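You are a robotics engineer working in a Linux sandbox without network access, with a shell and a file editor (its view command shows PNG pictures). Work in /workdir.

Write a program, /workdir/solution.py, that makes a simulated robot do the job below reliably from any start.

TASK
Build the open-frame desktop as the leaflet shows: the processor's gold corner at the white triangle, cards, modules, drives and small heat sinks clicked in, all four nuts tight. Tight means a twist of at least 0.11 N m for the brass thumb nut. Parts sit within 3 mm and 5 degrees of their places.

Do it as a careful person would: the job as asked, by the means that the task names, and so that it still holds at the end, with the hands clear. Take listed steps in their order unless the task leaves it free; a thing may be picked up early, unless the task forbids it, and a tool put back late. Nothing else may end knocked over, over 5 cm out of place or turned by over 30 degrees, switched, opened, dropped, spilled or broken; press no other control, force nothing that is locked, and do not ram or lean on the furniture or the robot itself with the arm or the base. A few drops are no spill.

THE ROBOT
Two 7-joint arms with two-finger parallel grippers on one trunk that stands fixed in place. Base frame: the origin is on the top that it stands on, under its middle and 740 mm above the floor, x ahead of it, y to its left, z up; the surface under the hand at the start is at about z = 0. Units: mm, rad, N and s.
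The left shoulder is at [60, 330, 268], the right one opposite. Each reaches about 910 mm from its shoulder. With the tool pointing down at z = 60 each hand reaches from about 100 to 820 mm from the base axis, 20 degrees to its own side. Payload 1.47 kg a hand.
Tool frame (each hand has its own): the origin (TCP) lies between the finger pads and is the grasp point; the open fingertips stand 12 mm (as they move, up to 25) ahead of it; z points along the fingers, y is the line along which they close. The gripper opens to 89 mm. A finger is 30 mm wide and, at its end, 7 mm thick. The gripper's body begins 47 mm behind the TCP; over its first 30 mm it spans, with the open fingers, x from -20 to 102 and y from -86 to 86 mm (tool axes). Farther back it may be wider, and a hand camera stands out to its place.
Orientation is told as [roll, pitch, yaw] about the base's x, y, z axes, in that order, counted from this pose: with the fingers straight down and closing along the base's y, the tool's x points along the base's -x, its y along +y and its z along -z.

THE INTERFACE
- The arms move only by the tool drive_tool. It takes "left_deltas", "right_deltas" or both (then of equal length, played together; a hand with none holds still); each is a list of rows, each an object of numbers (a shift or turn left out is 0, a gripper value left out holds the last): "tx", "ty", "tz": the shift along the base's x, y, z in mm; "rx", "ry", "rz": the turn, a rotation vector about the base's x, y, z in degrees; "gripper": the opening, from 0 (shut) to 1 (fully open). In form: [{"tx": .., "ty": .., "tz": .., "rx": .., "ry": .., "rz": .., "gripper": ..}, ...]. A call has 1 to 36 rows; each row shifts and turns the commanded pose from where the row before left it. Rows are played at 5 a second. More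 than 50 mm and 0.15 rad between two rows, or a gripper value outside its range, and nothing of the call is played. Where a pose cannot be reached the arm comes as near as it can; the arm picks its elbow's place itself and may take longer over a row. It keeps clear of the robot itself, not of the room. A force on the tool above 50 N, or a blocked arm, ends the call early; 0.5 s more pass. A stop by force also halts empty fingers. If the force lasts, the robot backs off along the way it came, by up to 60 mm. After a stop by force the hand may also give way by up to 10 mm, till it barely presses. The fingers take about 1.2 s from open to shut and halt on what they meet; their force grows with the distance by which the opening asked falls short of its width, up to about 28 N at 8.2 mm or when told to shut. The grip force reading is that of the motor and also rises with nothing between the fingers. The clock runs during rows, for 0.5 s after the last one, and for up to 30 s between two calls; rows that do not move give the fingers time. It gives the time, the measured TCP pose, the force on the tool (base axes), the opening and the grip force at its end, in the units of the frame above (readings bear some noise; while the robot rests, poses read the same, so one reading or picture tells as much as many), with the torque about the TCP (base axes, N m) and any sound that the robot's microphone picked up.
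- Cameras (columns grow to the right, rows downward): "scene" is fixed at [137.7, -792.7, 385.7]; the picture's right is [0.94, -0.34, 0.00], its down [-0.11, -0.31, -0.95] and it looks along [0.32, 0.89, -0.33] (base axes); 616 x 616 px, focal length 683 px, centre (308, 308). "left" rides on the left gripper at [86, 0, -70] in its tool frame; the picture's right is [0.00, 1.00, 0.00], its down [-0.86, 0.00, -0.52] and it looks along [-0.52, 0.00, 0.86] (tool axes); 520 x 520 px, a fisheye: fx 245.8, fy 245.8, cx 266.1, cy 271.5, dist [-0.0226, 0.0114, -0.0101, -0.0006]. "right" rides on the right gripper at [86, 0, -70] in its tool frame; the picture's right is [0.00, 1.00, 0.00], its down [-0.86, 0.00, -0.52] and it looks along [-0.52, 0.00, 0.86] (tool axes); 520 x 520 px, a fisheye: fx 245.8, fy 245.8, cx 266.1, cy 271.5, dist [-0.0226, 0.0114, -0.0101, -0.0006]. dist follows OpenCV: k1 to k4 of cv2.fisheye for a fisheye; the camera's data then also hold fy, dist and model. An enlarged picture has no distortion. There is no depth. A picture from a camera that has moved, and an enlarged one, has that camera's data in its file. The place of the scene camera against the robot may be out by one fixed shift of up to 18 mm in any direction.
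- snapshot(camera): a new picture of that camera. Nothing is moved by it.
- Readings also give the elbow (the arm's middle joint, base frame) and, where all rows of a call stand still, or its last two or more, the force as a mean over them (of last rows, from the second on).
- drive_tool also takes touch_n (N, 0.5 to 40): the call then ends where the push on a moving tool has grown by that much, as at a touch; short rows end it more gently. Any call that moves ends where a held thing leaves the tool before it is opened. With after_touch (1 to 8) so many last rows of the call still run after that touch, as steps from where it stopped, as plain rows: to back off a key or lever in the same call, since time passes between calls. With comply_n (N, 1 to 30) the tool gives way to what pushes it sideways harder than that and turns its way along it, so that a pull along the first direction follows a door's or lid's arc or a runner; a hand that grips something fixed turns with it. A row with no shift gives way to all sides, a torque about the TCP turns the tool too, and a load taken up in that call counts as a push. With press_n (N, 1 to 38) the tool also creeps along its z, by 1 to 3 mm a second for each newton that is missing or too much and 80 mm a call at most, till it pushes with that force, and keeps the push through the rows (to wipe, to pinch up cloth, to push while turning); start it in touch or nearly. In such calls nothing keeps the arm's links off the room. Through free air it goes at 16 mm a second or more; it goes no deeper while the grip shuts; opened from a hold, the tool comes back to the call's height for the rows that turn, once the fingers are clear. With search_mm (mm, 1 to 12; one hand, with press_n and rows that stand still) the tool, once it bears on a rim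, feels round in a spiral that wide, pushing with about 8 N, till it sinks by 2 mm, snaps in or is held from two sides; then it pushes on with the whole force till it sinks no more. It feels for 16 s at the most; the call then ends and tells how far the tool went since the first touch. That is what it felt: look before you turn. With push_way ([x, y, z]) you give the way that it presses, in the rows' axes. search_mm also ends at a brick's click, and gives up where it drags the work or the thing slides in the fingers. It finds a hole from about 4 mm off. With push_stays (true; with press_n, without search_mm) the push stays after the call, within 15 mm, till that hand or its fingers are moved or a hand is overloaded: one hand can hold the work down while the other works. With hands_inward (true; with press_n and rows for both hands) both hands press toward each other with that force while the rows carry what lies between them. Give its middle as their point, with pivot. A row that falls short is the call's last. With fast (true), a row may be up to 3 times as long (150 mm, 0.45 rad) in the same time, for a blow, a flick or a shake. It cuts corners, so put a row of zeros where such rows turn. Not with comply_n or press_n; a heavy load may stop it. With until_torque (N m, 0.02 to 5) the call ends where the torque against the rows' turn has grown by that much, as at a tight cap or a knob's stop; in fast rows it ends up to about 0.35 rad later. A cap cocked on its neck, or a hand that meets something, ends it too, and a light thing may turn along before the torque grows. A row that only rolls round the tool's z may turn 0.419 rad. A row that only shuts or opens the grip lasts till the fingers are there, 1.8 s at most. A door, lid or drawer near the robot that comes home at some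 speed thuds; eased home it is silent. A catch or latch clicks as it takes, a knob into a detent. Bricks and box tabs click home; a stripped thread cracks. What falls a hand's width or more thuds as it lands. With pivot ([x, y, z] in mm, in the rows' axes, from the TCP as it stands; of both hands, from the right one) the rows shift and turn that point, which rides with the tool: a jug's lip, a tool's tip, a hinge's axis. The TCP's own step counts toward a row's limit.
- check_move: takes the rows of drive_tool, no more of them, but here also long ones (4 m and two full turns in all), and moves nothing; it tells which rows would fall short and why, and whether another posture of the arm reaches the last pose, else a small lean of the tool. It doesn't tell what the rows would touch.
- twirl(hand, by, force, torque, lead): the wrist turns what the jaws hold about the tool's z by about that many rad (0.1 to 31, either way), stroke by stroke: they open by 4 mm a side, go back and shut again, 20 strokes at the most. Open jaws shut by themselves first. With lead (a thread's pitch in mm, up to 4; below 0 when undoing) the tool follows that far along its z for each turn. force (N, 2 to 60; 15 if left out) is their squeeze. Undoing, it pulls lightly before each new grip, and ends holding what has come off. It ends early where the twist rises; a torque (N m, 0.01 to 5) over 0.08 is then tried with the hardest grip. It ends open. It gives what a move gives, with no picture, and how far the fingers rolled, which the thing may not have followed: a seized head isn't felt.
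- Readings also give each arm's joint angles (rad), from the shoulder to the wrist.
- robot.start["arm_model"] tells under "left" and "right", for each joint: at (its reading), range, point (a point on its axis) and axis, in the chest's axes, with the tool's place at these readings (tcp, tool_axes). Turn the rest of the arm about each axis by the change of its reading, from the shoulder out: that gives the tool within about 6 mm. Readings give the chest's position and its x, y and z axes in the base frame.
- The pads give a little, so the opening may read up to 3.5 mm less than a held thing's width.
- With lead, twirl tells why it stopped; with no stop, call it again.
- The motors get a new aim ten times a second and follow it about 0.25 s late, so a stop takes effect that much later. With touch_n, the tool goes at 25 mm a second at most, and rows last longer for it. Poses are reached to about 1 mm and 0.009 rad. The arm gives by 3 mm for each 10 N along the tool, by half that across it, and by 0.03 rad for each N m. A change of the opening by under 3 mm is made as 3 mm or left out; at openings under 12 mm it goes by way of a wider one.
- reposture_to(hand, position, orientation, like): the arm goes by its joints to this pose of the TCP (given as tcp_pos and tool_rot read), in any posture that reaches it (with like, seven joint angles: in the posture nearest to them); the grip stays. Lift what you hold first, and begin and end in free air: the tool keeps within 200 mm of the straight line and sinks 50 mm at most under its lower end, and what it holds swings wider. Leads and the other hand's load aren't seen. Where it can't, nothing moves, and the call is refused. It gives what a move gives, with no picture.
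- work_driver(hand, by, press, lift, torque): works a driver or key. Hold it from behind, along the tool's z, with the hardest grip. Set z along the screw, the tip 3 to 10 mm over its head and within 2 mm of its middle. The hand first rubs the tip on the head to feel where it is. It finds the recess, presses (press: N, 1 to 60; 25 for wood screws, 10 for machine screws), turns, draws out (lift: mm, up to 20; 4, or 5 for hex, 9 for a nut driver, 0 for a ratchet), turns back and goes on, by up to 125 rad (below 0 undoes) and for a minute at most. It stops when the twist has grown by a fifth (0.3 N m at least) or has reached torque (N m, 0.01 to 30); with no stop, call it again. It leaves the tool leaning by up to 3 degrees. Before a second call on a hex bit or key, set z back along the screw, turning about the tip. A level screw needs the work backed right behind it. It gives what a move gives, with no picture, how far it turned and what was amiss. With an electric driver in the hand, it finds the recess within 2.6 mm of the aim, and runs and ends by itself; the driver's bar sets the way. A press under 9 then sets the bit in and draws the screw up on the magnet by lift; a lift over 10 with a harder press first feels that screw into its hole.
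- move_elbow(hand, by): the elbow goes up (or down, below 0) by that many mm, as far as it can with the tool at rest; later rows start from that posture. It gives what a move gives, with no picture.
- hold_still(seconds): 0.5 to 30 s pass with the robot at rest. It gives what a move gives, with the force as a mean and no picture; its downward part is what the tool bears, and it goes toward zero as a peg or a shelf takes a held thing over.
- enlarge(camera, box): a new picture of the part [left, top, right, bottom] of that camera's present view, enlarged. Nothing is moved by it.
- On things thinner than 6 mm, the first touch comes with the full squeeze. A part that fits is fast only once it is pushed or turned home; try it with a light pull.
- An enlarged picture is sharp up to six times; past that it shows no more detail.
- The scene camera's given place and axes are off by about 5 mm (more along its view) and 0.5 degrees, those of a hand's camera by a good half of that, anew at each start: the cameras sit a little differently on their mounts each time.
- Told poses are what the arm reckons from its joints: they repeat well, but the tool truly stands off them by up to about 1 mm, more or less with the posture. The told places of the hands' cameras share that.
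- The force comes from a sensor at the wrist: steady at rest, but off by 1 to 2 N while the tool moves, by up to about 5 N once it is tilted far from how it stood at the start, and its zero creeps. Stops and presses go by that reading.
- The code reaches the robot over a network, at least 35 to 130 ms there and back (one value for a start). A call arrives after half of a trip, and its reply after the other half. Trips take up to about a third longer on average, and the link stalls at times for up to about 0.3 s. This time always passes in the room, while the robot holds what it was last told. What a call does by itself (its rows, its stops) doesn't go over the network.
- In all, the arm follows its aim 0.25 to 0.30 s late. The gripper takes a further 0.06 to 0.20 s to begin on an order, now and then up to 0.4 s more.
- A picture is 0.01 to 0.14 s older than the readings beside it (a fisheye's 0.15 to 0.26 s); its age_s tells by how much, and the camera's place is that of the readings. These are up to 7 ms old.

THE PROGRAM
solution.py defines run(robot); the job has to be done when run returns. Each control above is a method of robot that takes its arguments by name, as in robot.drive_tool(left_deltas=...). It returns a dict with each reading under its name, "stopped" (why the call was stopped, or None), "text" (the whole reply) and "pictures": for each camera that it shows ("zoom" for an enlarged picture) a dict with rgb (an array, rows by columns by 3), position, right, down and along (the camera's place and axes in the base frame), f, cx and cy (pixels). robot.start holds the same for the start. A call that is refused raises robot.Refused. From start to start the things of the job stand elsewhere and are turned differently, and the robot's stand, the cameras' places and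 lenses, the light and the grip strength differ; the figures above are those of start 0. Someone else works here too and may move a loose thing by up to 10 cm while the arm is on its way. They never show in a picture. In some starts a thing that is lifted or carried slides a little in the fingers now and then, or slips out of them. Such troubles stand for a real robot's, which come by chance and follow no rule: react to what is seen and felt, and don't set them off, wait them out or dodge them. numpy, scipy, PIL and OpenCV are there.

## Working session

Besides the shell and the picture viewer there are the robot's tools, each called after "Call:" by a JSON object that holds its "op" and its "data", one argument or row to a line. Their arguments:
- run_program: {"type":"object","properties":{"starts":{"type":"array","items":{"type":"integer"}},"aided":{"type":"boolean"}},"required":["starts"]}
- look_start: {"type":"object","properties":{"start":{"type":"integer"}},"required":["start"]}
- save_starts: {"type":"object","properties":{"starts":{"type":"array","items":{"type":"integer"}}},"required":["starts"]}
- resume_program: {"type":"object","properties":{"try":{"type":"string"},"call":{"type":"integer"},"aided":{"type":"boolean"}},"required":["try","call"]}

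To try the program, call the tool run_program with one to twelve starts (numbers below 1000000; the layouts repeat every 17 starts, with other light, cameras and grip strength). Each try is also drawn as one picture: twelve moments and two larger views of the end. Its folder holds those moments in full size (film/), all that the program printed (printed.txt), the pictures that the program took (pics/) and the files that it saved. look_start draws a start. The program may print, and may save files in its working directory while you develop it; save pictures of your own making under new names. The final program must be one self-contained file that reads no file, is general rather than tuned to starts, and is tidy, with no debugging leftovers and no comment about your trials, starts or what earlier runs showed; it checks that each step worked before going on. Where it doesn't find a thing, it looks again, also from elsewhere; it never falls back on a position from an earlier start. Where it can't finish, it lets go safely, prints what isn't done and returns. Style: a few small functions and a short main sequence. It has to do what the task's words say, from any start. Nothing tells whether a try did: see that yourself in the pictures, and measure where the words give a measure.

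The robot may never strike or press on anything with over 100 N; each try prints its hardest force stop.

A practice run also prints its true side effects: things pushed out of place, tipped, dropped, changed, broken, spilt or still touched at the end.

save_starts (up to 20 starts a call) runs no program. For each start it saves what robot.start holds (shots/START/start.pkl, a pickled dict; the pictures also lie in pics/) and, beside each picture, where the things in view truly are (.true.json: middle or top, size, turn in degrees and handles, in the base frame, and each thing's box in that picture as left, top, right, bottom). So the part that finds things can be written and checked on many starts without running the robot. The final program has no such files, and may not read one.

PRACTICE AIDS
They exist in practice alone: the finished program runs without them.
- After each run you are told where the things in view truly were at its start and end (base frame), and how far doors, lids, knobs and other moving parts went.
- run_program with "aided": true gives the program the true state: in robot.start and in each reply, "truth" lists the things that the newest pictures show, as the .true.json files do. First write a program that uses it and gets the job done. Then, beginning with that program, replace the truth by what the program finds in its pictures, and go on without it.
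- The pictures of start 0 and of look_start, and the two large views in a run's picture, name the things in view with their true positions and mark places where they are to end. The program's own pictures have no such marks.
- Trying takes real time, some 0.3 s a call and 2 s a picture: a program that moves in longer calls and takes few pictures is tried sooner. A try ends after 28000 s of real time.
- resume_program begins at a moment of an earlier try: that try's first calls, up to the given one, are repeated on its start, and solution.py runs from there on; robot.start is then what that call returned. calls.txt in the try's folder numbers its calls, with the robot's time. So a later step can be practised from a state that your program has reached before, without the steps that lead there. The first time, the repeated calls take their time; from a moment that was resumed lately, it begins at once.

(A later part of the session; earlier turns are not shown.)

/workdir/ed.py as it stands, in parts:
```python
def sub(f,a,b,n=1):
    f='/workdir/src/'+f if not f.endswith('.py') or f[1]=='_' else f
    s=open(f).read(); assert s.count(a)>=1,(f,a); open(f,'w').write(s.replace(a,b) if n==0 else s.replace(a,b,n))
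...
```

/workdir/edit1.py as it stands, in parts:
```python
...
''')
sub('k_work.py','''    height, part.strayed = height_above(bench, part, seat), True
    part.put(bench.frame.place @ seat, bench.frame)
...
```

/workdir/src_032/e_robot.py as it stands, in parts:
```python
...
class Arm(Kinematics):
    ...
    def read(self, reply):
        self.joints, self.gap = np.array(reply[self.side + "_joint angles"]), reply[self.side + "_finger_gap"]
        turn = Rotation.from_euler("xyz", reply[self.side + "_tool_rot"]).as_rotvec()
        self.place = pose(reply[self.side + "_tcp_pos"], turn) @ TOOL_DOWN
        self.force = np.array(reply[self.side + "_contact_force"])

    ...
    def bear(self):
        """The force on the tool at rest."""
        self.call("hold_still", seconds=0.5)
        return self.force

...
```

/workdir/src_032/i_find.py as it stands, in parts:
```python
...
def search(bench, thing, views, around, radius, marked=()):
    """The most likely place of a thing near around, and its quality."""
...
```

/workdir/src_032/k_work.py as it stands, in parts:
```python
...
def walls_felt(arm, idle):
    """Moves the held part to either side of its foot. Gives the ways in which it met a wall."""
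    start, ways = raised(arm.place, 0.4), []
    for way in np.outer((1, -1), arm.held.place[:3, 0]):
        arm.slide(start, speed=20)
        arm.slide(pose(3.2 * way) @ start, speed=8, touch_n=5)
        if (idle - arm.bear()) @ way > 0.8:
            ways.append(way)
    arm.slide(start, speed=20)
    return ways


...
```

```bash
cd /workdir && python3 lg.py 032_start100 14 -v | sed -E 's/ [hfT]\.[0-9]+:[0-9.]+//g' | cut -c1-170 | sed -n '10,75p'
```

```text
  449 t750 drive l 1x{gripper: 0.0} {} -> [397.8,522.4,54.7] F [-0.4,-0.2,0.6] g 10.4 
  450 t751 drive l 5x{tx: -0.59,ty: -0.87,tz: 21.25,rx: 0.27,ry: -0.15,rz: 0.21} {touch_n: np.float64(5.993461934411353)} -> [397.6,522.0,77.1] F [-0.2,-0.3,-0.9] g 10.4 
  451 t752 drive l 3x{tz: 38.0} {} -> [397.1,521.6,115.1] F [-0.2,-0.3,-0.3] g 10.4 
  fit check_hold #453 q0.47 d [-0.14,-0.32,-0.1] [0.2,0.0,0.1] f223 err 
choose network card left [(11.4,[5.0,12.0,50.0],[0.0,0.0,-1.0],0.0)] (0.0s)
  fit check_hold #459 q0.49 d [-0.21,0.46,-0.58] [0.1,0.9,0.1] f225 err 
  fit check_frame #461 q0.42 d [-0.58,0.84,0.72] [0.0,0.0,-0.2] f705 err 
  462 t767 drive l 7x{tx: 0.42,ty: 1.1,tz: -31.45,rx: 0.13,ry: 0.84,rz: -0.3} {touch_n: 4} -> [413.0,293.1,87.9] F [-0.6,-0.7,-0.4] g 10.4 
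  fit check_hold #464 q0.47 d [-0.14,-0.11,0.37] [0.2,0.0,0.0] f227 err 
  fit check_frame #466 q0.38 d [0.19,-0.29,-0.03] [0.0,0.0,0.0] f619 err 
  467 t772 drive l 3x{tx: 0.36,ty: -0.36,tz: -4.72,rx: -0.08,ry: 0.02,rz: -0.04} {touch_n: 4} -> [412.8,293.5,83.4] F [-0.8,-0.8,-0.6] g 10.4 
     BEAR [[-0.8,-0.9,-0.7],[-0.8,-0.3,1.0]]
HEIGHT feel [-0.4,0.0,9.0]
  469 t774 drive l 8x{tz: -17.0} {touch_n: 4} -> [413.5,293.5,75.0] F [-0.6,-0.7,0.7] g 10.4 {'stopped': ' touch'}
HEIGHT feel [-0.4,0.6,0.5]
HEIGHT feel [-0.4,0.6,0.5]
  470 t775 drive l 1x{tz: -2.0} {} -> [413.6,293.0,74.9] F [-0.9,0.8,4.5] g 10.4 
  471 t776 drive l 1x{tx: -0.1,ty: 0.5,tz: -2.95} {} -> [414.0,293.2,74.8] F [-2.7,-0.9,10.9] g 10.4 
  472 t777 drive l 1x{tx: -0.56,ty: 0.19,tz: -4.0} {} -> [414.3,293.2,74.6] F [-6.2,-2.0,20.1] g 10.4 
  473 t778 drive l 1x{tx: -1.0,ty: 0.08,tz: -4.0} {} -> [414.5,293.2,74.1] F [-6.6,-1.1,25.3] g 10.4 
  474 t778 drive l 1x{tx: -1.0,ty: 0.17,tz: -4.0} {} -> [414.3,293.1,73.8] F [-11.2,-1.9,35.3] g 10.4 
  475 t779 drive l 1x{tx: -1.0,ty: 0.16,tz: -2.16} {} -> [414.2,293.0,73.6] F [-10.6,-1.4,38.3] g 10.4 
  476 t780 drive l 1x{tx: -1.0,ty: 0.28,tz: -0.96} {} -> [414.4,293.1,73.2] F [-10.1,-2.2,39.3] g 10.4 
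  477 t781 drive l 4x{tx: 5.56,ty: -1.78,tz: 18.27,rx: 0.14,ry: -0.8} {} -> [414.3,293.3,73.7] F [-1.3,-0.4,2.8] g 10.4 
  478 t782 drive l 1x{tx: -0.1,ty: 0.2,tz: 0.9,ry: 0.06} {} -> [413.8,293.5,74.1] F [0.2,-1.1,0.4] g 10.4 
  479 t784 drive l 3x{tx: 0.09,ty: -3.2} {touch_n: 5} -> [413.8,292.9,73.7] F [0.1,0.0,0.5] g 10.4 {'stopped': ' touch'}
     BEAR [[-0.1,0.1,0.4],[-0.8,-0.3,0.9]]
  481 t786 drive l 1x{tx: 0.5,ty: 0.4,tz: 0.4,rz: 0.06} {} -> [413.8,292.9,74.2] F [0.3,-0.2,-0.6] g 10.4 
  482 t787 drive l 3x{tx: -0.09,ty: 3.2} {touch_n: 5} -> [414.2,293.9,74.1] F [-0.5,-0.8,-0.2] g 10.4 {'stopped': ' touch'}
     BEAR [[-0.6,-1.5,-0.2],[-1.1,-0.2,0.9]]
  484 t789 drive l 1x{tx: 0.1,ty: -0.6,rx: 0.4,ry: -0.1,rz: 0.06} {} -> [414.1,293.7,73.9] F [-0.7,-1.5,-0.1] g 10.4 
walls_felt WALLS 1 idle [-0.8,-0.9,-0.7] x [0.03,-1.0,0.0] (10.1s)
  485 t790 drive l 3x{tx: -0.2,ty: 0.4,tz: 13.8,rx: -0.11,ry: -0.06,rz: -0.06} {} -> [413.8,293.8,88.0] F [-0.5,-0.7,-0.4] g 10.4 
  486 t791 drive l 1x{tx: 0.13,ty: -4.8,tz: -0.01} {} -> [414.1,288.3,87.5] F [-0.6,-0.6,-0.3] g 10.4 
HEIGHT feel [0.0,0.0,10.0]
  487 t793 drive l 8x{tz: -18.0} {touch_n: 4} -> [414.5,288.9,72.9] F [0.0,-1.0,0.4] g 10.4 {'stopped': ' touch'}
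HEIGHT feel [-0.5,0.7,-4.7]
HEIGHT feel [-0.5,0.7,-4.7]
  488 t794 drive l 1x{tz: -2.0} {} -> [414.7,288.6,72.5] F [0.3,-0.1,2.9] g 10.4 
  489 t795 drive l 1x{tx: -0.11,ty: 0.3,tz: -2.62} {} -> [414.9,288.7,72.2] F [-3.8,-1.1,8.7] g 10.4 
  490 t796 drive l 1x{tx: -0.66,ty: 0.13,tz: -4.0} {} -> [415.0,288.4,71.0] F [-4.3,-0.7,13.3] g 10.4 
  491 t796 drive l 1x{tx: -0.78,ty: 0.38,tz: -4.0} {} -> [415.1,288.4,71.0] F [-7.7,-1.0,24.2] g 10.4 
  492 t797 drive l 1x{tx: -1.0,ty: 0.35,tz: -4.0} {} -> [415.1,288.4,70.9] F [-10.6,-1.9,33.2] g 10.4 
  493 t798 drive l 1x{tx: -1.0,ty: 0.26,tz: -2.88} {} -> [415.2,288.4,70.9] F [-11.1,-2.8,37.0] g 10.4 
  494 t799 drive l 1x{tx: -1.0,ty: 0.17,tz: -1.36} {} -> [415.2,288.3,70.6] F [-9.7,-2.2,39.6] g 10.4 
  495 t800 drive l 4x{tx: 5.25,ty: -2.19,tz: 18.56,rx: 0.41,ry: -0.51,rz: 0.06} {} -> [414.7,288.4,70.8] F [-1.2,-0.8,1.3] g 10.4 
  496 t801 drive l 1x{tx: -0.5,ty: 0.1,tz: 0.6,rx: 0.22,ry: 0.29} {} -> [414.0,288.5,70.8] F [-0.1,-1.6,0.1] g 10.4 
  497 t802 drive l 3x{tx: 0.08,ty: -3.2,tz: -0.02} {touch_n: 5} -> [414.5,285.4,70.9] F [-0.8,-0.4,0.2] g 10.4 
     BEAR [[-0.7,-0.8,-0.1],[-0.9,-0.2,1.0]]
  499 t804 drive l 1x{tx: -0.08,ty: 3.2,tz: 0.02} {} -> [414.0,288.4,70.9] F [-0.3,-1.0,0.1] g 10.4 
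  500 t805 drive l 3x{tx: -0.08,ty: 3.2,tz: 0.02} {touch_n: 5} -> [414.0,288.6,70.9] F [-0.6,-1.8,0.0] g 10.4 {'stopped': ' touch'}
     BEAR [[-0.7,-1.8,-0.1],[-0.7,-0.3,1.1]]
  502 t807 drive l 1x{tx: 0.7,ty: -0.2,tz: 0.3,rx: 0.06,ry: -0.11} {} -> [414.0,288.6,70.9] F [-0.5,-1.7,0.0] g 10.4 
walls_felt WALLS 1 idle [-0.8,-0.9,-0.7] x [0.02,-1.0,-0.01] (10.1s)
  503 t810 drive l 8x{tx: -0.7,ty: 0.2,tz: 45.7,rx: -0.12,ry: 0.11} {} -> [413.4,288.3,116.5] F [-0.6,-0.5,-0.6] g 10.4 
SAY network card: the network card has missed its slot
  fit check_hold #505 q0.14 d [-0.02,-0.87,-3.46] [0.0,-0.2,0.3] f263 err 
choose network card left [(11.4,[10.0,14.0,50.0],[0.0,0.0,-1.0],0.0)] (0.0s)
  fit check_hold #507 q0.13 d [0.01,0.0,0.03] [0.0,-0.1,0.2] f247 err 
  fit check_frame #509 q0.20 d [0.84,0.42,0.1] [0.0,0.0,0.0] f704 err 
  510 t818 drive l 7x{tx: 0.89,ty: -0.78,tz: -28.81,rx: -0.44,ry: 0.07,rz: 0.11} {touch_n: 4} -> [414.7,288.2,87.6] F [-0.2,-0.9,-0.5] g 10.4 
  fit check_hold #512 q0.14 d [-0.15,0.46,-0.14] [0.1,-0.2,0.5] f248 err 
  fit check_frame #514 q0.19 d [-1.93,-0.75,-1.14] [-0.2,0.1,0.0] f630 err 
  515 t823 drive l 5x{tx: -1.69,ty: -0.19,tz: -7.0,rx: -0.28,ry: -0.13,rz: 0.28} {touch_n: 4} -> [413.6,287.8,81.1] F [-0.2,-0.5,-0.3] g 10.4 
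     BEAR [[-0.2,-0.4,-0.4],[-0.7,-0.3,0.9]]
HEIGHT feel [-0.6,0.4,9.1]
```

```bash
cd /workdir && cat > t50.py <<'EOF'
import glob,re,numpy as np
for f in sorted(glob.glob('/workdir/runs/03[02]*/dev.txt')):
    L=open(f).read().splitlines(); part=''
    for i,l in enumerate(L):
        if l.startswith('====='): part=l[5:22]
        if l.startswith('walls_felt'):
            j=i-1; out=[]
            prev=[k for k in range(max(0,i-14),i) if ' drive ' in L[k]]
            for a,b in zip(prev,prev[1:]):
                if "touch_n': 5" in L[b] or 'touch_n: 5' in L[b]:
                    p=lambda s:np.array(eval(re.search(r'-> (\[.*?\])',s).group(1)))
                    out.append('%.1f%s'%(np.linalg.norm((p(L[b])-p(L[a]))[:2]),'S' if 'stopped' in L[b] else '-'))
            h=[k for k in range(i) if L[k].startswith('HEIGHT')][-1]
            nxt=[x for x in L[i+1:i+60] if x.startswith('HEIGHT') or 'snap' in x][:4]
            print(f.split('/')[-2],part,L[h][12:],l.split()[2],out[-2:],[ 'snap' if 'snap' in x else eval(re.search(r'\[.*?\]',x).group(0))[2] for x in nxt])
EOF
python3 t50.py
```

```text
030_start77  9 memory stick [0.4, 0.1, -5.5] 1 ['1.9-', '2.9-'] [7.0, -0.9, -0.9, 'snap']
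030_start77  15 graphics card [-0.7, 0.4, -2.0] 1 ['2.8-', '1.3-'] [10.0, 2.5, -1.9, -1.9]
030_start77  15 graphics card [-1.3, -1.2, -1.9] 2 ['1.1-', '0.8-'] [-1.5, 'snap', 6.6, -3.8]
030_start77  12 flash module [0.1, -0.1, -3.8] 1 ['2.9-', '0.4-'] [7.5, 1.6, 'snap', 'snap']
030_start79  14 network card [-0.2, -0.1, -1.4] 1 ['3.3-', '1.0-'] [10.0, -1.4, -1.4, -1.6]
030_start79  14 network card [-0.4, 0.7, -1.4] 2 ['0.6-', '1.5-'] [-1.6, 'snap', 9.6, -2.7]
030_start79  15 graphics card [0.8, 0.8, -2.7] 1 ['2.5-', '1.1S'] [10.0, -2.8, -2.8, -1.8]
030_start79  15 graphics card [0.2, 0.1, -2.8] 2 ['0.4S', '0.4S'] [-1.8, 'snap', 6.1, 2.3]
030_start82  9 memory stick [-0.7, 1.4, -2.9] 1 ['0.5-', '2.8-'] [7.0, -0.6, -0.6, 'snap']
030_start82  14 network card [-0.4, -0.6, 0.1] 2 ['1.8-', '3.2-'] [0.6, 'snap', 9.1, -4.2]
030_start82  15 graphics card [0.0, -0.1, -4.2] 1 ['2.2-', '1.7-'] [10.0, 4.0, 2.8, 2.6]
030_start82  15 graphics card [-2.7, -3.2, -0.4] 1 ['0.7S', '0.8-'] [10.0, -5.3, -5.3, 9.4]
030_start82  15 graphics card [-0.3, -0.3, -5.3] 0 ['0.0S', '2.3-'] [9.4, -8.7, -8.7, 10.0]
030_start82  15 graphics card [-0.2, 0.2, -8.7] 1 ['0.4-', '2.1-'] [10.0, 5.2, 4.1, 4.7]
030_start82  12 flash module [-0.6, 0.4, 1.3] 2 ['2.1-', '0.8-'] [1.4, 'snap']
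030_start85  9 memory stick [-0.1, -0.1, -0.4] 2 ['0.3S', '1.2-'] [0.1, 'snap']
030_start85  14 network card [-0.1, 0.4, -0.1] 2 ['0.4-', '0.6S'] [1.3, 'snap', 9.3, -2.0]
030_start85  15 graphics card [-0.6, 0.5, -2.0] 1 ['2.1-', '0.7-'] [10.0, -1.8, -1.8, -1.2]
030_start85  15 graphics card [0.4, 0.8, -1.8] 2 ['0.8S', '0.6S'] [-1.2, 'snap', 7.4, -3.0]
030_start85  12 flash module [-0.5, 0.0, -3.0] 1 ['2.2-', '1.9-'] [7.5, -1.2, -1.2, 'snap']
032_start100  15 graphics card [0.0, 0.2, -0.1] 2 ['0.1S', '0.7S'] [-0.6, 'snap', 9.0, 0.5]
032_start100  14 network card [-0.4, 0.6, 0.5] 1 ['0.6S', '1.1S'] [10.0, -4.7, -4.7, 9.1]
032_start100  14 network card [-0.5, 0.7, -4.7] 1 ['3.1-', '0.2S'] [9.1, -1.2, -1.2, 10.0]
032_start100  14 network card [-0.9, 0.0, -1.2] 1 ['3.2-', '2.2-'] [10.0, 5.5, -3.9, -3.9]
032_start100  14 network card [2.4, -0.7, -3.9] 1 ['4.0-', '0.7S'] [8.6, -0.9, -0.9, 'snap']
032_start101  9 memory stick [0.4, -0.2, 0.7] 1 ['0.3S', '0.4S'] [7.0, -5.9, -5.9, 6.0]
032_start101  9 memory stick [-0.3, -0.1, -5.9] 1 ['3.2-', '0.2S'] [6.0, -0.8, -0.8, 35.8]
032_start101  9 memory stick [0.0, 0.5, -0.8] 0 ['0.0S', '0.0S'] [35.8]
032_start101  15 graphics card [0.3, -0.2, 0.4] 1 ['0.4S', '0.6S'] [10.0, -5.9, -5.9, 8.8]
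032_start101  15 graphics card [-0.6, -0.1, -5.9] 1 ['3.7-', '1.1-'] [8.8, -6.6, -6.6, 8.8]
032_start101  15 graphics card [-0.4, 0.4, -6.6] 0 ['2.6-', '0.1S'] [8.8, -8.5, -8.5]
032_start101  15 graphics card [0.0, -0.5, -8.5] 1 ['3.8-', '0.7-'] [9.8]
032_start92  15 graphics card [-0.1, 0.3, -0.6] 0 ['0.1S', '0.9S'] [8.5, -0.6, -0.6, -3.5]
032_start92  15 graphics card [0.0, 0.3, -0.6] 2 ['0.3S', '0.7-'] [-3.5, 'snap']
032_start94  14 network card [0.4, -4.7, 3.1] 2 ['1.7-', '1.5-'] [-1.5]
```

```bash
cd /workdir && python3 lg.py 032_start94 14 -v | sed -E 's/ [hfT]\.[0-9]+:[0-9.]+//g' | cut -c1-170 | sed -n '1,140p'
```

```text
## 032_start94
 14 network card
STATE 14 call 628 real 1560 cpu 239
search network card r22 q0.68 at [381.6,516.3,17.3] up [-0.99,-0.14,-0.05] err  (6.2s)
choose network card left [(62.0,[-16.0,0.0,31.0],[0.97,0.26,0.0],2.1),(1.6,[0.0,39.0,75.0],[0.0,0.0,-1.0],6.8)] (1.0s)
  635 t937 drive l 1x{gripper: 0.79} {} -> [369.4,396.0,155.3] F [0.4,-1.7,1.3] g 70.4 
  fit take #638 q0.55 d [0.33,0.13,0.01] [0.2,0.3,0.0] f519 err 
  639 t942 drive l 2x{tx: -1.76,ty: 0.43,tz: -20.05,rx: 0.22,ry: 0.29,rz: 0.02} {} -> [408.4,496.7,88.8] F [-0.1,-1.0,0.7] g 70.4 
  640 t945 drive l 12x{tx: -5.75,ty: 1.47,tz: -44.61} {touch_n: 5} -> [401.8,497.3,44.8] F [0.0,-0.4,0.7] g 70.4 
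  641 t947 drive l 1x{gripper: 0.0} {} -> [402.1,497.8,44.9] F [0.2,-0.8,1.0] g 62.0 
  642 t948 drive l 5x{tx: -0.75,ty: 0.5,tz: 22.65,rx: -0.07,ry: -0.2,rz: 0.18} {touch_n: np.float64(5.693461934411353)} -> [401.4,498.3,67.4] F [0.0,-0.8,0.1] g 62.0 
  643 t949 drive l 3x{tz: 38.0} {} -> [401.4,497.9,105.1] F [0.0,-0.8,0.2] g 62.0 
  fit check_hold #645 q0.59 d [-0.23,-0.04,-0.4] [0.0,0.4,0.3] f332 err 
choose network card left [(63.0,[-17.0,0.0,31.0],[0.97,0.25,0.0],0.0),(1.6,[0.0,39.0,75.0],[0.0,0.0,-1.0],4.8)] (0.2s)
  fit check_hold #651 q0.55 d [-0.39,0.18,-0.71] [-0.1,0.1,0.3] f333 err 
  652 t961 drive r 1x{gripper: 0.11} {} -> [332.0,-329.5,622.0] F [-0.2,0.2,0.3] g 10.0 
  fit take #655 q0.41 d [-0.43,-0.19,-0.02] [-0.5,0.5,0.2] f552 err 
  656 t965 drive r 2x{tx: -7.42,ty: 18.21,tz: -4.66,rx: -0.71,ry: 0.31,rz: 0.31} {} -> [454.7,-47.4,163.6] F [0.0,-1.8,0.4] g 10.0 
  657 t968 drive r 12x{tx: -17.23,ty: 39.16,tz: -13.96} {touch_n: 5} -> [438.3,-7.2,149.2] F [0.0,-1.8,0.3] g 10.0 
  658 t969 drive r 1x{gripper: 0.0} {} -> [438.3,-7.5,148.8] F [-0.5,-2.3,0.4] g 1.6 
  659 t971 drive l 1x{gripper: 0.79} {} -> [395.4,30.8,168.4] F [-0.8,0.2,0.3] g 70.0 
  660 t973 drive l 4x{tx: 9.96,ty: 25.63,tz: 59.43,rx: -0.24,ry: -0.09,rz: 0.17} {} -> [405.2,55.7,228.1] F [-0.7,-0.2,0.5] g 70.0 
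  fit check_hold #662 q0.38 d [-0.2,-0.98,0.54] [-0.3,0.5,-0.2] f340 err 
choose network card right [(2.6,[1.0,40.0,75.0],[-0.01,-0.01,-1.0],0.0)] (0.0s)
  fit check_hold #669 q0.32 d [0.21,0.44,0.51] [0.3,0.1,0.0] f347 err 
  fit check_frame #671 q0.46 d [-2.33,-0.44,0.89] [-0.2,0.0,-0.3] f841 err 
  672 t990 drive r 7x{tx: -1.8,ty: 0.4,tz: -31.27,rx: -0.78,rz: -0.07} {touch_n: 4} -> [379.8,289.8,114.2] F [-0.1,-0.1,0.6] g 1.6 
  fit check_hold #674 q0.37 d [0.32,0.21,-0.57] [0.0,0.1,-0.2] f348 err 
  fit check_frame #676 q0.40 d [-0.29,0.12,0.02] [0.0,-0.1,0.0] f755 err 
  677 t995 drive r 3x{tx: -0.65,ty: 0.03,tz: -5.29,rx: 0.29,ry: 0.02,rz: -0.25} {touch_n: 4} -> [380.4,290.0,108.9] F [0.2,0.0,0.2] g 1.6 
     BEAR [[-0.9,-0.2,0.7],[0.1,-0.1,0.2]]
HEIGHT feel [0.3,0.4,8.9]
  679 t997 drive r 8x{tz: -16.96} {touch_n: 4} -> [380.4,289.6,104.7] F [0.0,-0.4,1.5] g 1.6 {'stopped': ' touch'}
HEIGHT feel [0.7,0.2,4.6]
  680 t1014 drive r 5x{} {press_n: 10,push_way: [0,0,-1],search_mm: 2.5} -> [378.4,291.0,100.0] F [3.3,-0.9,8.3] g 1.6 {'the right tool went since the first touch': [-2.1
     TEXT right joints allow a turn about the tool's z of: [2.269,-4.189] | the right tool went since the first touch: [-2.1,1.1,-4.7]
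HEIGHT feel [-0.6,-6.6,2.7]
  681 t1016 drive r 4x{tz: -8.45} {touch_n: 4} -> [378.0,291.0,100.0] F [-0.2,-1.3,2.4] g 1.6 {'stopped': ' touch'}
HEIGHT feel [-0.7,-7.0,2.7]
HEIGHT feel [-0.7,-7.0,2.7]
  682 t1018 drive r 8x{tz: 45.55} {} -> [377.8,290.9,145.8] F [0.1,-0.2,0.3] g 1.6 
SAY network card: the network card does not go in
  fit check_hold #684 q0.29 d [-0.01,0.18,-1.45] [0.0,-1.2,-0.3] f343 err 
choose network card right [(2.6,[0.0,38.0,74.0],[0.0,0.01,-1.0],0.0)] (0.0s)
  fit check_hold #687 q0.30 d [0.08,0.03,-1.49] [-0.1,-0.2,-0.4] f336 err 
  fit check_frame #689 q0.45 d [0.7,-0.19,0.53] [-0.2,0.1,0.0] f836 err 
  690 t1026 drive r 7x{tx: 0.6,ty: -0.07,tz: -33.43,ry: -0.15,rz: -0.08} {touch_n: 4} -> [379.7,289.0,111.0] F [0.1,0.1,0.3] g 1.6 
  fit check_hold #692 q0.38 d [-0.01,-0.45,1.39] [0.0,0.3,-0.2] f330 err 
  fit check_frame #694 q0.40 d [-0.56,0.31,-0.21] [0.0,0.0,0.0] f741 err 
  695 t1031 drive r 3x{tx: -0.44,ty: -0.02,tz: -3.86,rx: -0.13,ry: 0.2,rz: 0.16} {touch_n: 4} -> [379.6,289.4,107.7] F [0.0,0.1,0.3] g 1.6 
     BEAR [[-1.0,0.0,1.1],[0.0,0.0,0.3]]
HEIGHT feel [0.4,0.3,9.4]
  697 t1033 drive r 8x{tz: -17.41} {touch_n: 4} -> [379.6,289.5,104.5] F [0.1,-0.1,1.7] g 1.6 {'stopped': ' touch'}
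HEIGHT feel [0.3,0.1,5.9]
  698 t1051 drive r 5x{} {press_n: 10,push_way: [0,0,-1],search_mm: 2.5} -> [386.6,292.2,98.4] F [2.9,-1.4,8.4] g 1.6 {'the right tool went since the first touch': [6.6,2
     TEXT right joints allow a turn about the tool's z of: [2.269,-4.189] | the right tool went since the first touch: [6.6,2.8,-5.7]
HEIGHT feel [-1.2,1.5,3.2]
  699 t1052 drive r 4x{tz: -8.53} {touch_n: 4} -> [386.7,292.2,98.3] F [0.1,-1.2,1.5] g 1.6 {'stopped': ' touch'}
HEIGHT feel [-1.1,1.6,3.1]
HEIGHT feel [-1.1,1.6,3.1]
  700 t1054 drive r 8x{tz: 45.57} {} -> [385.9,290.9,143.0] F [0.3,-0.1,0.6] g 1.6 
SAY network card: the network card does not go in
  fit check_hold #702 q0.29 d [0.09,0.27,-0.57] [0.1,0.3,-0.2] f338 err 
choose network card right [(2.6,[0.0,38.0,73.0],[0.0,0.0,-1.0],0.0)] (0.0s)
  fit check_hold #705 q0.30 d [0.04,0.11,-1.01] [-0.1,-0.1,-0.4] f333 err 
  fit check_frame #707 q0.45 d [0.3,-0.15,0.1] [-0.1,0.1,0.0] f832 err 
  708 t1063 drive r 7x{tx: 0.32,ty: -0.12,tz: -33.16,rx: 0.14,rz: -0.17} {touch_n: 4} -> [379.2,289.6,111.5] F [0.2,0.1,0.4] g 1.6 
  fit check_hold #710 q0.38 d [0.26,-0.02,1.61] [-0.1,0.6,-0.4] f329 err 
  fit check_frame #712 q0.41 d [-0.27,0.1,-0.28] [0.0,0.0,0.0] f740 err 
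  713 t1067 drive r 2x{tx: -0.28,ty: 0.07,tz: -3.58,ry: 0.56,rz: 0.05} {touch_n: 4} -> [379.3,289.9,108.0] F [0.1,0.0,0.3] g 1.6 
     BEAR [[-1.1,-0.1,1.1],[0.1,-0.1,0.3]]
HEIGHT feel [0.9,-0.4,9.5]
  715 t1070 drive r 8x{tz: -17.51} {touch_n: 4} -> [379.3,289.8,103.3] F [0.5,-0.1,1.5] g 1.6 {'stopped': ' touch'}
HEIGHT feel [0.7,-0.8,5.3]
  716 t1087 drive r 5x{} {press_n: 10,push_way: [0,0,-1],search_mm: 2.5} -> [378.8,292.1,99.1] F [2.8,-1.1,10.3] g 1.6 {'the right tool went since the first touch': [-0.9
     TEXT right joints allow a turn about the tool's z of: [2.269,-4.189] | the right tool went since the first touch: [-0.9,2.2,-4.0]
HEIGHT feel [0.6,-4.6,3.2]
  717 t1088 drive r 4x{tz: -9.32} {touch_n: 4} -> [378.7,292.2,99.0] F [0.1,-0.8,1.6] g 1.6 {'stopped': ' touch'}
HEIGHT feel [0.4,-4.7,3.1]
HEIGHT feel [0.4,-4.7,3.1]
  718 t1089 drive r 1x{tz: -2.0} {} -> [378.7,292.1,99.1] F [0.6,-0.6,3.8] g 1.6 
  719 t1089 drive r 1x{tx: 0.05,ty: 0.09,tz: -2.55} {} -> [378.9,292.3,99.0] F [-1.5,-2.7,7.7] g 1.6 
  720 t1090 drive r 1x{tx: -0.3,ty: -0.26,tz: -3.53} {} -> [379.1,293.2,98.6] F [-0.5,-2.6,11.0] g 1.6 
  721 t1091 drive r 1x{tx: -0.34,ty: -0.88,tz: -4.0} {} -> [379.2,292.8,98.6] F [-0.4,-3.0,15.2] g 1.6 
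  722 t1092 drive r 1x{tx: -0.4,ty: -0.64,tz: -4.0} {} -> [379.1,293.0,98.6] F [-1.6,-4.9,20.0] g 1.6 
  723 t1093 drive r 1x{tx: -0.45,ty: -0.97,tz: -4.0} {} -> [379.1,293.1,98.6] F [-1.6,-5.2,24.6] g 2.0 
  724 t1093 drive r 1x{tx: -0.45,ty: -1.0,tz: -4.0} {} -> [379.1,292.7,98.5] F [-0.9,-4.3,28.8] g 2.0 
  725 t1094 drive r 1x{tx: -0.38,ty: -0.7,tz: -4.0} {} -> [378.9,293.2,98.4] F [-2.6,-6.3,33.9] g 2.0 
  726 t1095 drive r 1x{tx: -0.41,ty: -1.0,tz: -3.08} {} -> [378.9,293.0,98.3] F [-1.9,-5.9,36.1] g 2.0 
  727 t1096 drive r 1x{tx: -0.34,ty: -1.0,tz: -2.2} {} -> [379.0,292.7,98.2] F [-2.7,-5.7,38.3] g 2.0 
  728 t1096 drive r 1x{tx: -0.49,ty: -0.84,tz: -1.32} {} -> [378.9,292.4,98.0] F [-2.4,-6.4,39.2] g 2.0 
  729 t1097 drive r 1x{tx: -0.39,ty: -0.7,tz: -0.96} {} -> [379.1,292.1,96.9] F [-1.7,-5.3,39.2] g 2.0 
  730 t1098 drive r 1x{tx: -0.46,ty: -0.38,tz: -0.96} {} -> [379.2,291.7,96.5] F [-1.5,-5.3,39.2] g 1.6 
  731 t1099 drive r 1x{tx: -0.51,ty: -0.1,tz: -0.96} {} -> [379.4,291.5,95.3] F [-0.7,-5.0,38.9] g 2.0 
  732 t1100 drive r 6x{tx: 5.57,ty: 7.68,tz: 33.86,rx: 1.72,ry: -1.14,rz: -0.13} {} -> [379.4,291.2,95.3] F [0.3,-3.0,4.4] g 1.6 
  733 t1101 drive r 1x{ty: -0.3,tz: 0.4,rx: -0.27,ry: -0.11,rz: 0.13} {} -> [379.5,291.3,95.3] F [-0.6,-2.6,2.4] g 1.6 
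  734 t1102 drive r 2x{tx: 0.61,ty: -3.14,tz: -0.06} {touch_n: 5} -> [379.7,289.6,95.8] F [-0.5,1.4,1.0] g 1.6 
     BEAR [[-1.3,-0.1,1.0],[-1.0,1.6,1.7]]
  736 t1104 drive r 1x{tx: -0.61,ty: 3.14,tz: 0.06} {} -> [380.2,290.7,95.4] F [1.2,-0.6,1.6] g 1.6 
  737 t1105 drive r 2x{tx: -0.61,ty: 3.14,tz: 0.06} {touch_n: 5} -> [380.2,292.2,95.3] F [1.6,-4.2,2.2] g 1.6 
     BEAR [[-1.0,-0.4,1.0],[1.5,-4.1,2.3]]
  739 t1107 drive r 1x{tx: 0.61,ty: -3.14,tz: -0.06} {} -> [378.8,291.0,95.5] F [1.6,-1.6,1.9] g 1.6 
walls_felt WALLS 2 idle [0.1,-0.1,0.3] x [0.19,-0.98,-0.02] (7.3s)
HEIGHT set_ [0.1,-2.9,-1.5]
  740 t1108 drive r 1x{gripper: 0.11} {} -> [379.2,292.3,95.3] F [0.3,-0.1,1.1] g 10.0 
  741 t1110 drive r 4x{tx: 2.39,ty: 0.33,tz: 64.54,rx: -0.11,ry: -0.02,rz: 0.12} {} -> [381.3,292.2,159.1] F [0.0,-0.4,0.7] g 10.0 
  742 t1111 drive r 1x{gripper: 0.0} {} -> [381.3,292.1,159.8] F [0.3,-0.1,1.1] g 0.0 
  fit check_frame #745 q0.12 d [0.44,-0.63,-0.07] [0.0,0.0,-0.1] f706 err 
  746 t1116 drive r 4x{tx: 0.54,ty: -0.65,tz: -28.04,ry: -0.04,rz: -0.06} {touch_n: 4} -> [342.1,284.5,129.8] F [0.0,-0.2,1.0] g 0.0 
  747 t1118 drive r 11x{tz: -26.0} {touch_n: 4} -> [342.2,284.9,116.4] F [0.1,-0.3,1.8] g 0.0 {'stopped': ' touch'}
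  748 t1119 drive r 1x{tz: -2.0} {} -> [342.3,284.1,116.3] F [0.6,0.0,4.0] g 0.0 
  749 t1120 drive r 1x{tx: -0.02,ty: 0.59,tz: -2.55} {} -> [342.0,285.7,116.1] F [0.5,-0.1,5.7] g 0.0 
  750 t1120 drive r 1x{tx: 0.18,ty: -0.54,tz: -2.97} {} -> [341.6,286.7,115.9] F [-0.4,-0.1,9.3] g 0.0 
  751 t1121 drive r 1x{tx: 0.37,ty: -1.0,tz: -3.88} {} -> [341.6,287.3,116.0] F [-2.2,-0.3,13.8] g 0.0 
  752 t1122 drive r 1x{tx: 0.19,ty: -1.0,tz: -4.0} {} -> [341.5,287.2,115.9] F [-2.6,-0.1,18.1] g 0.0 
  753 t1123 drive r 1x{tx: 0.22,ty: -1.0,tz: -4.0} {} -> [341.4,287.7,115.7] F [-3.5,-0.1,22.2] g 0.0 
  754 t1124 drive r 1x{tx: 0.2,ty: -1.0,tz: -4.0} {} -> [341.4,287.8,115.7] F [-4.7,-0.1,26.6] g 0.0 
  755 t1124 drive r 1x{tx: 0.08,ty: -1.0,tz: -4.0} {} -> [341.3,288.7,115.5] F [-5.6,0.2,30.8] g 0.0 
  756 t1125 drive r 1x{tx: 0.06,ty: -1.0,tz: -4.0} {} -> [341.0,289.6,115.5] F [-6.5,0.9,35.0] g 0.0 
  757 t1126 drive r 1x{tx: 0.18,ty: -1.0,tz: -3.52} {} -> [341.0,289.7,115.4] F [-6.4,1.1,37.6] g 0.0 
  758 t1127 drive r 1x{tx: 0.19,ty: -1.0,tz: -2.48} {} -> [341.7,288.9,116.1] F [0.8,0.2,3.1] g 0.0 {'stopped': ' the arm was blocked; the commanded pose is now the mea'}
  759 t1128 drive r 1x{tx: 0.42,ty: -1.0,tz: -2.33} {} -> [341.5,289.5,115.8] F [0.8,0.2,5.5] g 0.0 
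  760 t1129 drive r 1x{tx: 0.56,ty: -1.0,tz: -2.92} {} -> [341.4,289.8,115.7] F [-0.8,0.1,9.1] g 0.0 
  761 t1130 drive r 1x{tx: 0.47,ty: -1.0,tz: -3.83} {} -> [341.4,289.8,115.5] F [-1.5,0.5,12.9] g 0.0 
  762 t1130 drive r 1x{tx: 0.4,ty: -1.0,tz: -4.0} {} -> [341.3,290.7,115.4] F [-2.0,0.9,16.1] g 0.0 
  763 t1131 drive r 1x{tx: 0.42,ty: -1.0,tz: -4.0} {} -> [341.1,291.8,115.3] F [-3.7,1.3,19.8] g 0.0 
  764 t1132 drive r 1x{tx: 0.39,ty: -1.0,tz: -4.0} {} -> [341.1,291.9,115.2] F [-4.4,1.8,24.2] g 0.0 
  765 t1132 drive r 1x{tx: 0.32,ty: -1.0,tz: -4.0} {} -> [340.9,292.5,114.7] F [-5.1,2.5,27.8] g 0.0 
  766 t1134 drive r 5x{tx: -3.78,ty: 10.6,tz: 23.68,rx: 2.05,ry: -0.26,rz: 0.4} {} -> [339.9,294.4,115.3] F [1.4,0.6,4.3] g 0.0 
  767 t1136 drive r 4x{tx: 0.97,ty: -7.2,tz: 43.26,rx: -4.82,ry: 0.61,rz: -0.81} {} -> [340.7,286.9,156.5] F [0.0,-0.2,1.2] g 0.0 {'heard': 'thud'}
     TEXT right joints allow a turn about the tool's z of: [3.491,-2.967] | heard: thud | stops so far: 1
press_home PRESSED False (23.1s)
  768 t1137 drive r 1x{gripper: 0.0} {} -> [340.6,286.9,156.4] F [0.2,-0.1,1.0] g 0.0 
  fit check_frame #771 q0.08 d [0.11,-0.12,0.02] [0.0,0.0,0.0] f707 err 
  772 t1141 drive r 4x{tx: 0.06,ty: -0.07,tz: -28.06,rx: -0.03} {touch_n: 4} -> [342.0,285.6,130.1] F [0.2,-0.1,1.1] g 0.0 
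  773 t1144 drive r 11x{tz: -26.0} {touch_n: 4} -> [341.7,285.4,103.2] F [0.2,0.0,0.9] g 0.0 
  774 t1145 drive r 5x{tz: 54.0} {} -> [341.8,285.9,157.9] F [0.0,-0.1,0.8] g 0.0 
press_home PRESSED False (5.3s)
SAY network card: the network card is not home
STATE s785 call 785 real 1801 cpu 261
```

```bash
cd /workdir && python3 - <<'EOF'
from ed import *
sub('k_work.py','''        if (idle - arm.bear()) @ way > 0.8:
''','''        if (arm.place - start)[:3, 3] @ way < 1.5 or (idle - arm.bear()) @ way > 0.8:
''')
EOF
python3 lg.py 032_start94 13 -v | sed -E 's/ [hfT]\.[0-9]+:[0-9.]+//g' | cut -c1-170 | grep -v " drive " | head -70; cat src/i_find.py
```

```text
## 032_start94
 13 coin cell
STATE 13 call 264 real 1034 cpu 154
search coin cell r22 q0.43 at [504.2,-110.5,18.0] up [0.0,0.1,0.99] err  (0.7s)
choose coin cell right [(3.2,[0.0,0.0,38.0],[0.0,0.0,-1.0],2.2)] (0.3s)
  fit take #274 q0.62 d [0.4,0.3,-0.01] [-0.1,0.0,0.0] f1473 err 
choose coin cell right [(4.2,[0.0,0.0,39.0],[0.0,0.0,-1.0],0.0)] (0.1s)
INJECT carry [530.7,-102.2,148.4]
     TEXT right joints allow a turn about the tool's z of: [2.618,-3.665] | heard: thud
SAY coin cell: the coin cell slipped out of the fingers
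STATE s292 call 292 real 1063 cpu 156
  truth []
search coin cell r22 q0.27 at [539.0,-114.2,13.9] up [-0.05,-0.19,0.98] err  (11.4s)
choose coin cell right [(3.2,[0.0,0.0,35.0],[0.0,0.0,-1.0],1.7)] (4.1s)
  fit take #298 q0.73 d [-0.18,-5.61,2.23] [0.0,0.0,0.9] f1476 err 
take TROUBLE the fingers missed the coin cell
SAY coin cell: the fingers missed the coin cell
STATE s312 call 312 real 1100 cpu 163
  truth []
search coin cell r22 q0.24 at [534.1,-140.2,13.4] up [-0.49,-0.86,-0.16] err  (9.7s)
choose coin cell left [(3.2,[0.0,-27.0,-6.0],[0.0,0.97,0.26],3.8)] (2.6s)
  fit take #319 q0.46 d [-1.56,-0.06,-0.92] [0.0,-0.3,0.3] f1464 err 
take TROUBLE the fingers missed the coin cell
SAY coin cell: the fingers missed the coin cell
STATE s336 call 336 real 1141 cpu 170
  truth []
search coin cell r22 q0.15 at [514.4,-155.2,27.7] up [-0.56,-0.56,0.62] err  (16.6s)
follow frame [-1.0,0.1,-0.3,0.0,0.0,0.3]
follow parts rack [0.5,0.0,0.1,0.0,0.0,0.0]
follow card rack [0.0,-1.1,0.2,0.0,0.0,0.1]
STATE s388 call 388 real 1210 cpu 177
  truth []
search coin cell r600 q0.40 at [502.1,-110.5,26.5] up [-0.41,0.32,-0.85] err  (10.7s)
STATE s397 call 397 real 1234 cpu 185
  truth []
search coin cell r22 q0.34 at [502.8,-102.6,17.4] up [0.45,0.33,0.83] err  (9.0s)
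choose coin cell right [(20.0,[18.0,0.0,31.0],[-0.26,0.0,-0.97],5.3)] (0.3s)
  fit take #401 q0.14 d [0.57,0.42,-0.33] [-0.3,-0.1,0.0] f1487 err 
take TROUBLE the fingers missed the coin cell
SAY coin cell: the fingers missed the coin cell
STATE s415 call 415 real 1265 cpu 191
  truth []
search coin cell r22 q0.17 at [508.4,-113.7,14.5] up [-0.89,0.2,0.42] err  (10.8s)
follow frame [-0.1,0.1,-0.1,0.0,0.0,0.0]
follow parts rack [3.7,1.5,0.1,0.0,0.0,-1.2]
follow card rack [0.3,0.0,0.2,0.0,0.0,0.0]
STATE s464 call 464 real 1323 cpu 197
  truth []
search coin cell r600 q0.63 at [462.6,397.6,10.1] up [-1.0,0.0,0.0] err  (8.4s)
STATE s474 call 474 real 1346 cpu 205
  truth []
search coin cell r22 q0.40 at [462.4,397.2,10.0] up [-1.0,0.02,0.02] err  (7.7s)
choose coin cell left [(20.0,[-26.0,-2.0,7.0],[1.0,0.0,0.0],5.6),(20.0,[22.0,16.0,1.0],[-0.26,-0.84,0.48],13.0)] (0.5s)
  fit take #478 q0.32 d [3.23,-7.09,-1.29] [0.1,-0.4,-4.6] f1480 err 
take TROUBLE the coin cell is no longer where it was
SAY coin cell: the coin cell is no longer where it was
STATE s487 call 487 real 1369 cpu 211
  truth []
search coin cell r22 q0.22 at [465.8,391.4,13.7] up [-0.46,-0.35,-0.81] err  (4.0s)
follow frame [0.0,0.1,-0.1,0.0,0.0,0.0]
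follow parts rack [0.2,0.2,0.1,0.0,0.0,0.0]
follow card rack [-0.3,0.0,0.2,0.0,0.0,0.0]
STATE s536 call 536 real 1422 cpu 217
  truth []
search coin cell r600 q0.24 at [506.2,-110.5,21.9] up [-0.3,0.15,0.94] err  (7.1s)
STATE s546 call 546 real 1442 cpu 225
  truth []
search coin cell r22 q0.32 at [507.1,-104.7,13.8] up [0.29,-0.14,0.95] err  (4.2s)
GAVE UP
RESULT False
# ---------------------------------------------------------------- finding things

WHOLE_TABLE = np.array([330, 110]), 600
SURE = 0.24  # the quality of a fit from which on a thing counts as seen
# Where a thing is looked for, and how good the best fit so far must then be.
SEARCHES = [("there", SURE), ("there", 0.215), ("anywhere", 0.19), ("changed", 0.165)]
FALLEN_SEARCHES = [("there", SURE), ("changed", 0.33), ("changed", 0.26), ("anywhere", 0.2)]


def sweep(bench):
    """Views of the whole table."""
    views = []
    for y, x in itertools.product(np.linspace(bench.left - 110, -330, 5), (130, 320, 510)):
        with contextlib.suppress(Trouble):
            views.append(bench.look(ring((x, y, 0), 175), 400))
    return views


def follow(bench, thing, views):
    """Takes note of where the frame or a rack now stands."""
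    def fitted(guess, spread):
        return fit(thing.shape, guess, showing(views, thing.middle), np.array(spread), bench.sights(thing), finest=0.35)

    spreads = [1.5, 1.5, 0.2, 0.002, 0.002, 0.008], [20, 20, 0.2, 0.002, 0.002, 0.12]
    place, quality = refit(fitted, thing.place, *spreads)
    if quality < SURE:
        shoves = pose(ring(thing.middle, 30, 6)[:, None], np.array([[-0.25], [0], [0.25]]) * Z) @ pose(-thing.middle)
        place = refit(fitted, thing.place, *spreads, shoves.reshape(-1, 4, 4) @ thing.place)[0]
    thing.put(place)


def resweep(bench, part):
    """The first views of the whole table once more, marked with where the part may have come to."""
    views = []
    for old in bench.first_views:
        with contextlib.suppress(Trouble):
            view = bench.look_again(old)
            explained = view.covered([(other.shape, place) for other in bench.parts if other.done for place in (other.place, other.first_place)])
            view.novelty = np.maximum(view.changes_since(old) * (1 - 0.7 * explained), view.covered([(part.shape, part.first_place)]))
            views.append(view)
    if not views:
        raise Trouble("the cameras cannot get over the table")
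    return views


def views_round(bench, thing, count):
    """Close views of a thing, each from another side."""
    views = []
    for _ in range(count):
        views.append(bench.look(thing.outline(14), max(260, 190 + thing.shape.radius), views))
    return views


def find_leaflet(bench, views):
    """Tries the leaflet all along the back of the table. Gives the share of its white rim that then shows against the blue."""
    def rim(outward):
        ends = [(0, side * (212 + outward), height) for side in (1, -1) for height in np.linspace(8, 120, 10)]
        return placed(LEAFLET_SLOPE, np.array(ends + [(0, y, -outward) for y in np.linspace(-200, 200, 16)]))

    def evidence(view, places):
        inner, outer = (view.colours(view.pixels(placed(places, rim(outward)))) for outward in (-3, 5))
        bluer = np.clip((tones(outer) - tones(inner)) @ [-5, 5, 0], 0, 1)
        return view.shows(placed(places, rim(5))) * bluer * (likeness(outer, 0) * likeness(inner, WHITE)) ** 0.1

    spots, finds = np.array(list(itertools.product(range(380, 700, 4), range(-200, 500, 5), [0]))), []
    for yaw in np.arange(-6, 7, 2) * DEG:
        places = pose(spots, yaw * Z)
        shares = np.max([evidence(view, places) for view in views], 0).mean(1)
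        finds.append((places[shares.argmax()], shares.max()))
    place, share = best_of(finds)
    bench.leaflet.put(fit(bench.leaflet.shape, place, views[:2], np.array([3, 3, 0.2, 0.002, 0.002, 0.02]), finest=0.35)[0])
    return share


def search_rack(bench, rack, views, around, radius):
    """Finds the parts that a rack is known by, and tries it both ways round under them."""
    known, middle = bench.sights(rack, *bench.parts) + [bench.walls], rack.stock.middle
    stocks = Hunt(rack.stock, views, around, radius + 60, known).finds([UPRIGHT], floors=(8, 8))[:3]
    guesses = [levelled(place @ pose(middle, turn * Z) @ pose(-middle), 0) for place, _ in stocks for turn in (0, np.pi)]
    spread = np.array([3, 3, 0.05, 3e-4, 3e-4, 0.04])
    return best_of(fit(rack.stocked, guess, showing(views, placed(guess, middle)), spread, known, finest=0.35) for guess in guesses)


def search(bench, thing, views, around, radius, marked=()):
    """The most likely place of a thing near around, and its quality."""
    if isinstance(thing, Rack):
        return search_rack(bench, thing, views, around, radius)
    if not isinstance(thing, Part):
        return best_of(Hunt(thing.shape, views, around, radius).finds([UPRIGHT])[0] for _ in range(2))
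    finds = [search_strayed(bench, thing, views, around, radius, marked)] if thing.strayed else []
    if not thing.strayed or thing.left_at is None and not marked:
        finds += [search_part(bench, thing, views, around, radius) for _ in range(1 + 2 * (radius > 50))]
    return best_of(finds)


def plausibility(bench, part, places, radius):
    """For each place, 1, or less where the part was sought in vain, where its twin is, or among things outside the job."""
    middles = placed(places, part.shape.middle)

    def count_near(points, reach):
        return sum(np.linalg.norm((middles - point)[..., :2], axis=-1) < reach for point in points)

    twins = [other.middle for other in bench.found(part) if other.name == part.name]
    outside = np.where(Boxes.of([(0, 0, 0, 0, 0, 0, 1)]).at(pose(middles * [1, 1, 0])).clearance(bench.unknown) < 0, 0.6, 1)
    return (0.65 if radius > 50 else 0.92) ** count_near(part.tried, 20) * 0.1 ** count_near(twins, 5) * outside


def search_part(bench, part, views, around, radius):
    """Tries the places where a part should be, and then the ways in which it may stand or lie near around."""
    def credit(places):
        return np.clip(1.8 + part.body.at(places).clearance(solid, 0) / 5, 0.2, 1) * plausibility(bench, part, places, radius)

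    def tried(place, spread):
        return fit(part.shape, place, showing(views, placed(place, part.shape.middle)), np.array(spread), hunt.others)

    solid, finds = bench.bodies(part, *bench.parts), []
    hunt = Hunt(part.shape, views, around, radius, bench.sights(part, *bench.racks) + [bench.walls],
                [rack.sight for rack in bench.racks], credit=credit)
    if part.local is not None and radius < 50:
        finds.append(hunt.fitted(part.place, [2, 2, 1, 0.03, 0.03, 0.04]))
    if part.home and np.linalg.norm(part.holder[:2, 3] - around[:2]) < 1.5 * radius:
        finds.append(refit(tried, part.holder, [1.2, 1.2, 0.4, 0.005, 0.005, 0.01], [1.2, 1.2, 0.4, 0.08, 0.08, 0.02]))
        if finds[-1][1] > SURE:
            return finds[-1]
    on_rack = part.home is not None
    finds.append(hunt.finds([UPRIGHT], [0.15 * on_rack], (0, 9 * on_rack), np.pi if on_rack else np.pi / len(part.seats))[0])
    finds += [hunt.finds([rest], [0.3 * on_rack], (0, 9 * on_rack))[0] for rest in part.lying]
    return best_of(finds)


def search_strayed(bench, part, views, around, radius, marked=()):
    """Looks for a part that has fallen, in any position and on top of anything, where the marked views allow it."""
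    def credit(places):
        middles = placed(places, part.shape.middle)
        bare = relief(middles) < 1
        fresh = np.clip(freshness(part.shape, places, marked) / 0.5, 0.15, 1) if marked else np.where(~bare & part.strayed, 0.55, 1)
        propped = np.any([np.linalg.norm(middles - placed(berth, part.shape.middle), axis=-1) < 8 for berth, _ in berths], 0)
        steady = np.where(propped, 1, steadiness(part.shape, places) ** np.where(bare, 0.5, 1))
        return fresh * steady * plausibility(bench, part, places, radius)

    def favoured(place, spread):
        place, quality = hunt.fitted(place, spread)
        return place, 1.15 * quality

    under = bench.sights(part)
    berths = [(raised(bench.frame.place @ part.seat, 2), 2)] + ([(part.holder, 0.4)] if part.home else [])
    if part.left_at is not None:
        berths = [berth for berth in berths + [(part.left_at, 2)] if np.linalg.norm((berth[0] - part.left_at)[:2, 3]) < 40]
    relief = relief_of(under, around, radius + 2 * part.shape.radius)
    hunt = Hunt(part.shape, views, around, radius, [bench.walls], under, relief, credit)
    finds = hunt.finds(part.rests, (0.3, 1.6), (-min(part.shape.radius / 3, 20), 6))
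    if part.local is not None:
        finds.append(hunt.fitted(part.place, [5, 5, 5, 0.1, 0.1, 0.1]))
    for place, height in berths:
        if np.linalg.norm(placed(place, part.shape.middle)[:2] - around[:2]) < 1.5 * radius:
            finds.append(favoured(place, [1, 1, height, 0.02, 0.02, 0.01]))
    best = best_of(finds)[0]
    finds += [hunt.fitted(best @ turn, [2, 2, 2, 0.04, 0.04, 0.04]) for turn in part.lookalikes]
    return best_of(finds + [favoured(settled(part.shape, best_of(finds)[0], relief), [1.5, 1.5, 0.4, 0.015, 0.015, 0.04])])


def locate(bench, thing):
    """Finds a thing from close by: where it was last seen, else anywhere on the table, or where that has changed."""
    best = (thing.place, 0.0), []
    for where, needed in FALLEN_SEARCHES if thing.strayed else SEARCHES:
        with contextlib.suppress(Trouble):
            marked = resweep(bench, thing) if where == "changed" and isinstance(thing, Part) else []
            thing.strayed |= bool(marked)
            if where != "there":
                views = marked or sweep(bench)
                for stand in (bench.frame, *bench.racks) if isinstance(thing, Part) else ():
                    follow(bench, stand, views)
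                thing.put(search(bench, thing, views, *WHOLE_TABLE, marked)[0])
            views = views_round(bench, thing, 2 + thing.strayed)
            best = max(best, (search(bench, thing, views, thing.middle, 22, marked), views), key=lambda found: found[0][1])
        (place, quality), views = best
        if quality > needed:
            thing.put(place)
            thing.first_place = thing.first_place if thing.strayed else place
            return views
        thing.tried += [thing.middle] * (where != "there")
    thing.put(place)
    raise Trouble(f"the {thing.name} was not found")


def calibrate(bench, arm):
    """Finds how the arm's camera sits on its mount, from views of the frame with the hand turned four ways."""
    frame = bench.frame
    middle = placed(frame.place, np.array([-45.0, 0, BOARD]))
    bearing = np.arctan2(*(middle - arm.foot)[1::-1])
    views = []
    for heading in (50, 135, 225, 310):
        with contextlib.suppress(Trouble):
            views.append(bench.look(ring(middle, 135), 280, heading=bearing + heading * DEG, arms=[arm]))
    if len(views) < 2:
        return 0.0
    place, quality = fit(frame.shape, frame.place, views, np.array([5, 5, 0.5, 0.002, 0.002, 0.02]),
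                         mount_spread=np.array([3, 3, 3, 0.005, 0.005, 0.005]))
    if quality > 0.2:
        frame.put(place)
    else:
        arm.mount[:] = np.eye(4)
    return quality


def find_parts(bench, views):
    """Finds the parts, big ones first. Doubtful ones are looked for again among the rest."""
    doubtful = {part: (None, -1) for part in sorted(bench.parts, key=lambda part: -part.shape.radius)}
    for needed in (0.33, 0.33, 0.32, 0.3, 0.25, -1):
        for part in list(doubtful):
            found = (search_strayed if needed < 0 else search_part)(bench, part, views, *WHOLE_TABLE)
            doubtful[part] = best_of([doubtful[part], found])
            if doubtful[part][1] > needed:
                part.first_place = doubtful.pop(part)[0]
                part.put(part.first_place)


def survey(bench):
    """Calibrates the cameras, and finds the walls and every thing."""
    views = [arm.first_view for arm in bench.arms]
    bench.frame.put(search(bench, bench.frame, views, np.array([330, 130]), 200)[0])
    for arm in bench.arms:
        if calibrate(bench, arm) < 0.2:
            locate(bench, bench.frame)
            calibrate(bench, arm)
    share = find_leaflet(bench, views)
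    bench.unknown = bench.unknown[[0, 2]]
    bench.first_views = sweep(bench)
    if share < 0.55:
        find_leaflet(bench, views + bench.first_views)
    views = list(bench.first_views)
    bench.set_walls(table_edge(views, 0, bench.leaflet.place[0, 3] + 120), table_edge(views, 1, bench.left - 40) + 6)
    for rack in bench.racks:
        rack.put(search(bench, rack, views, *WHOLE_TABLE)[0])
        views += locate(bench, rack)
    back, right = bench.back, bench.racks[0].outline()[:, 1].min()  # beyond the racks stand things that are no part of the job
    bench.unknown = Boxes.of([(back - 260, back, -900, right - 8, 0, 60), (back - 145, back, -900, right - 130, 0, 260)])
    find_parts(bench, views)
```

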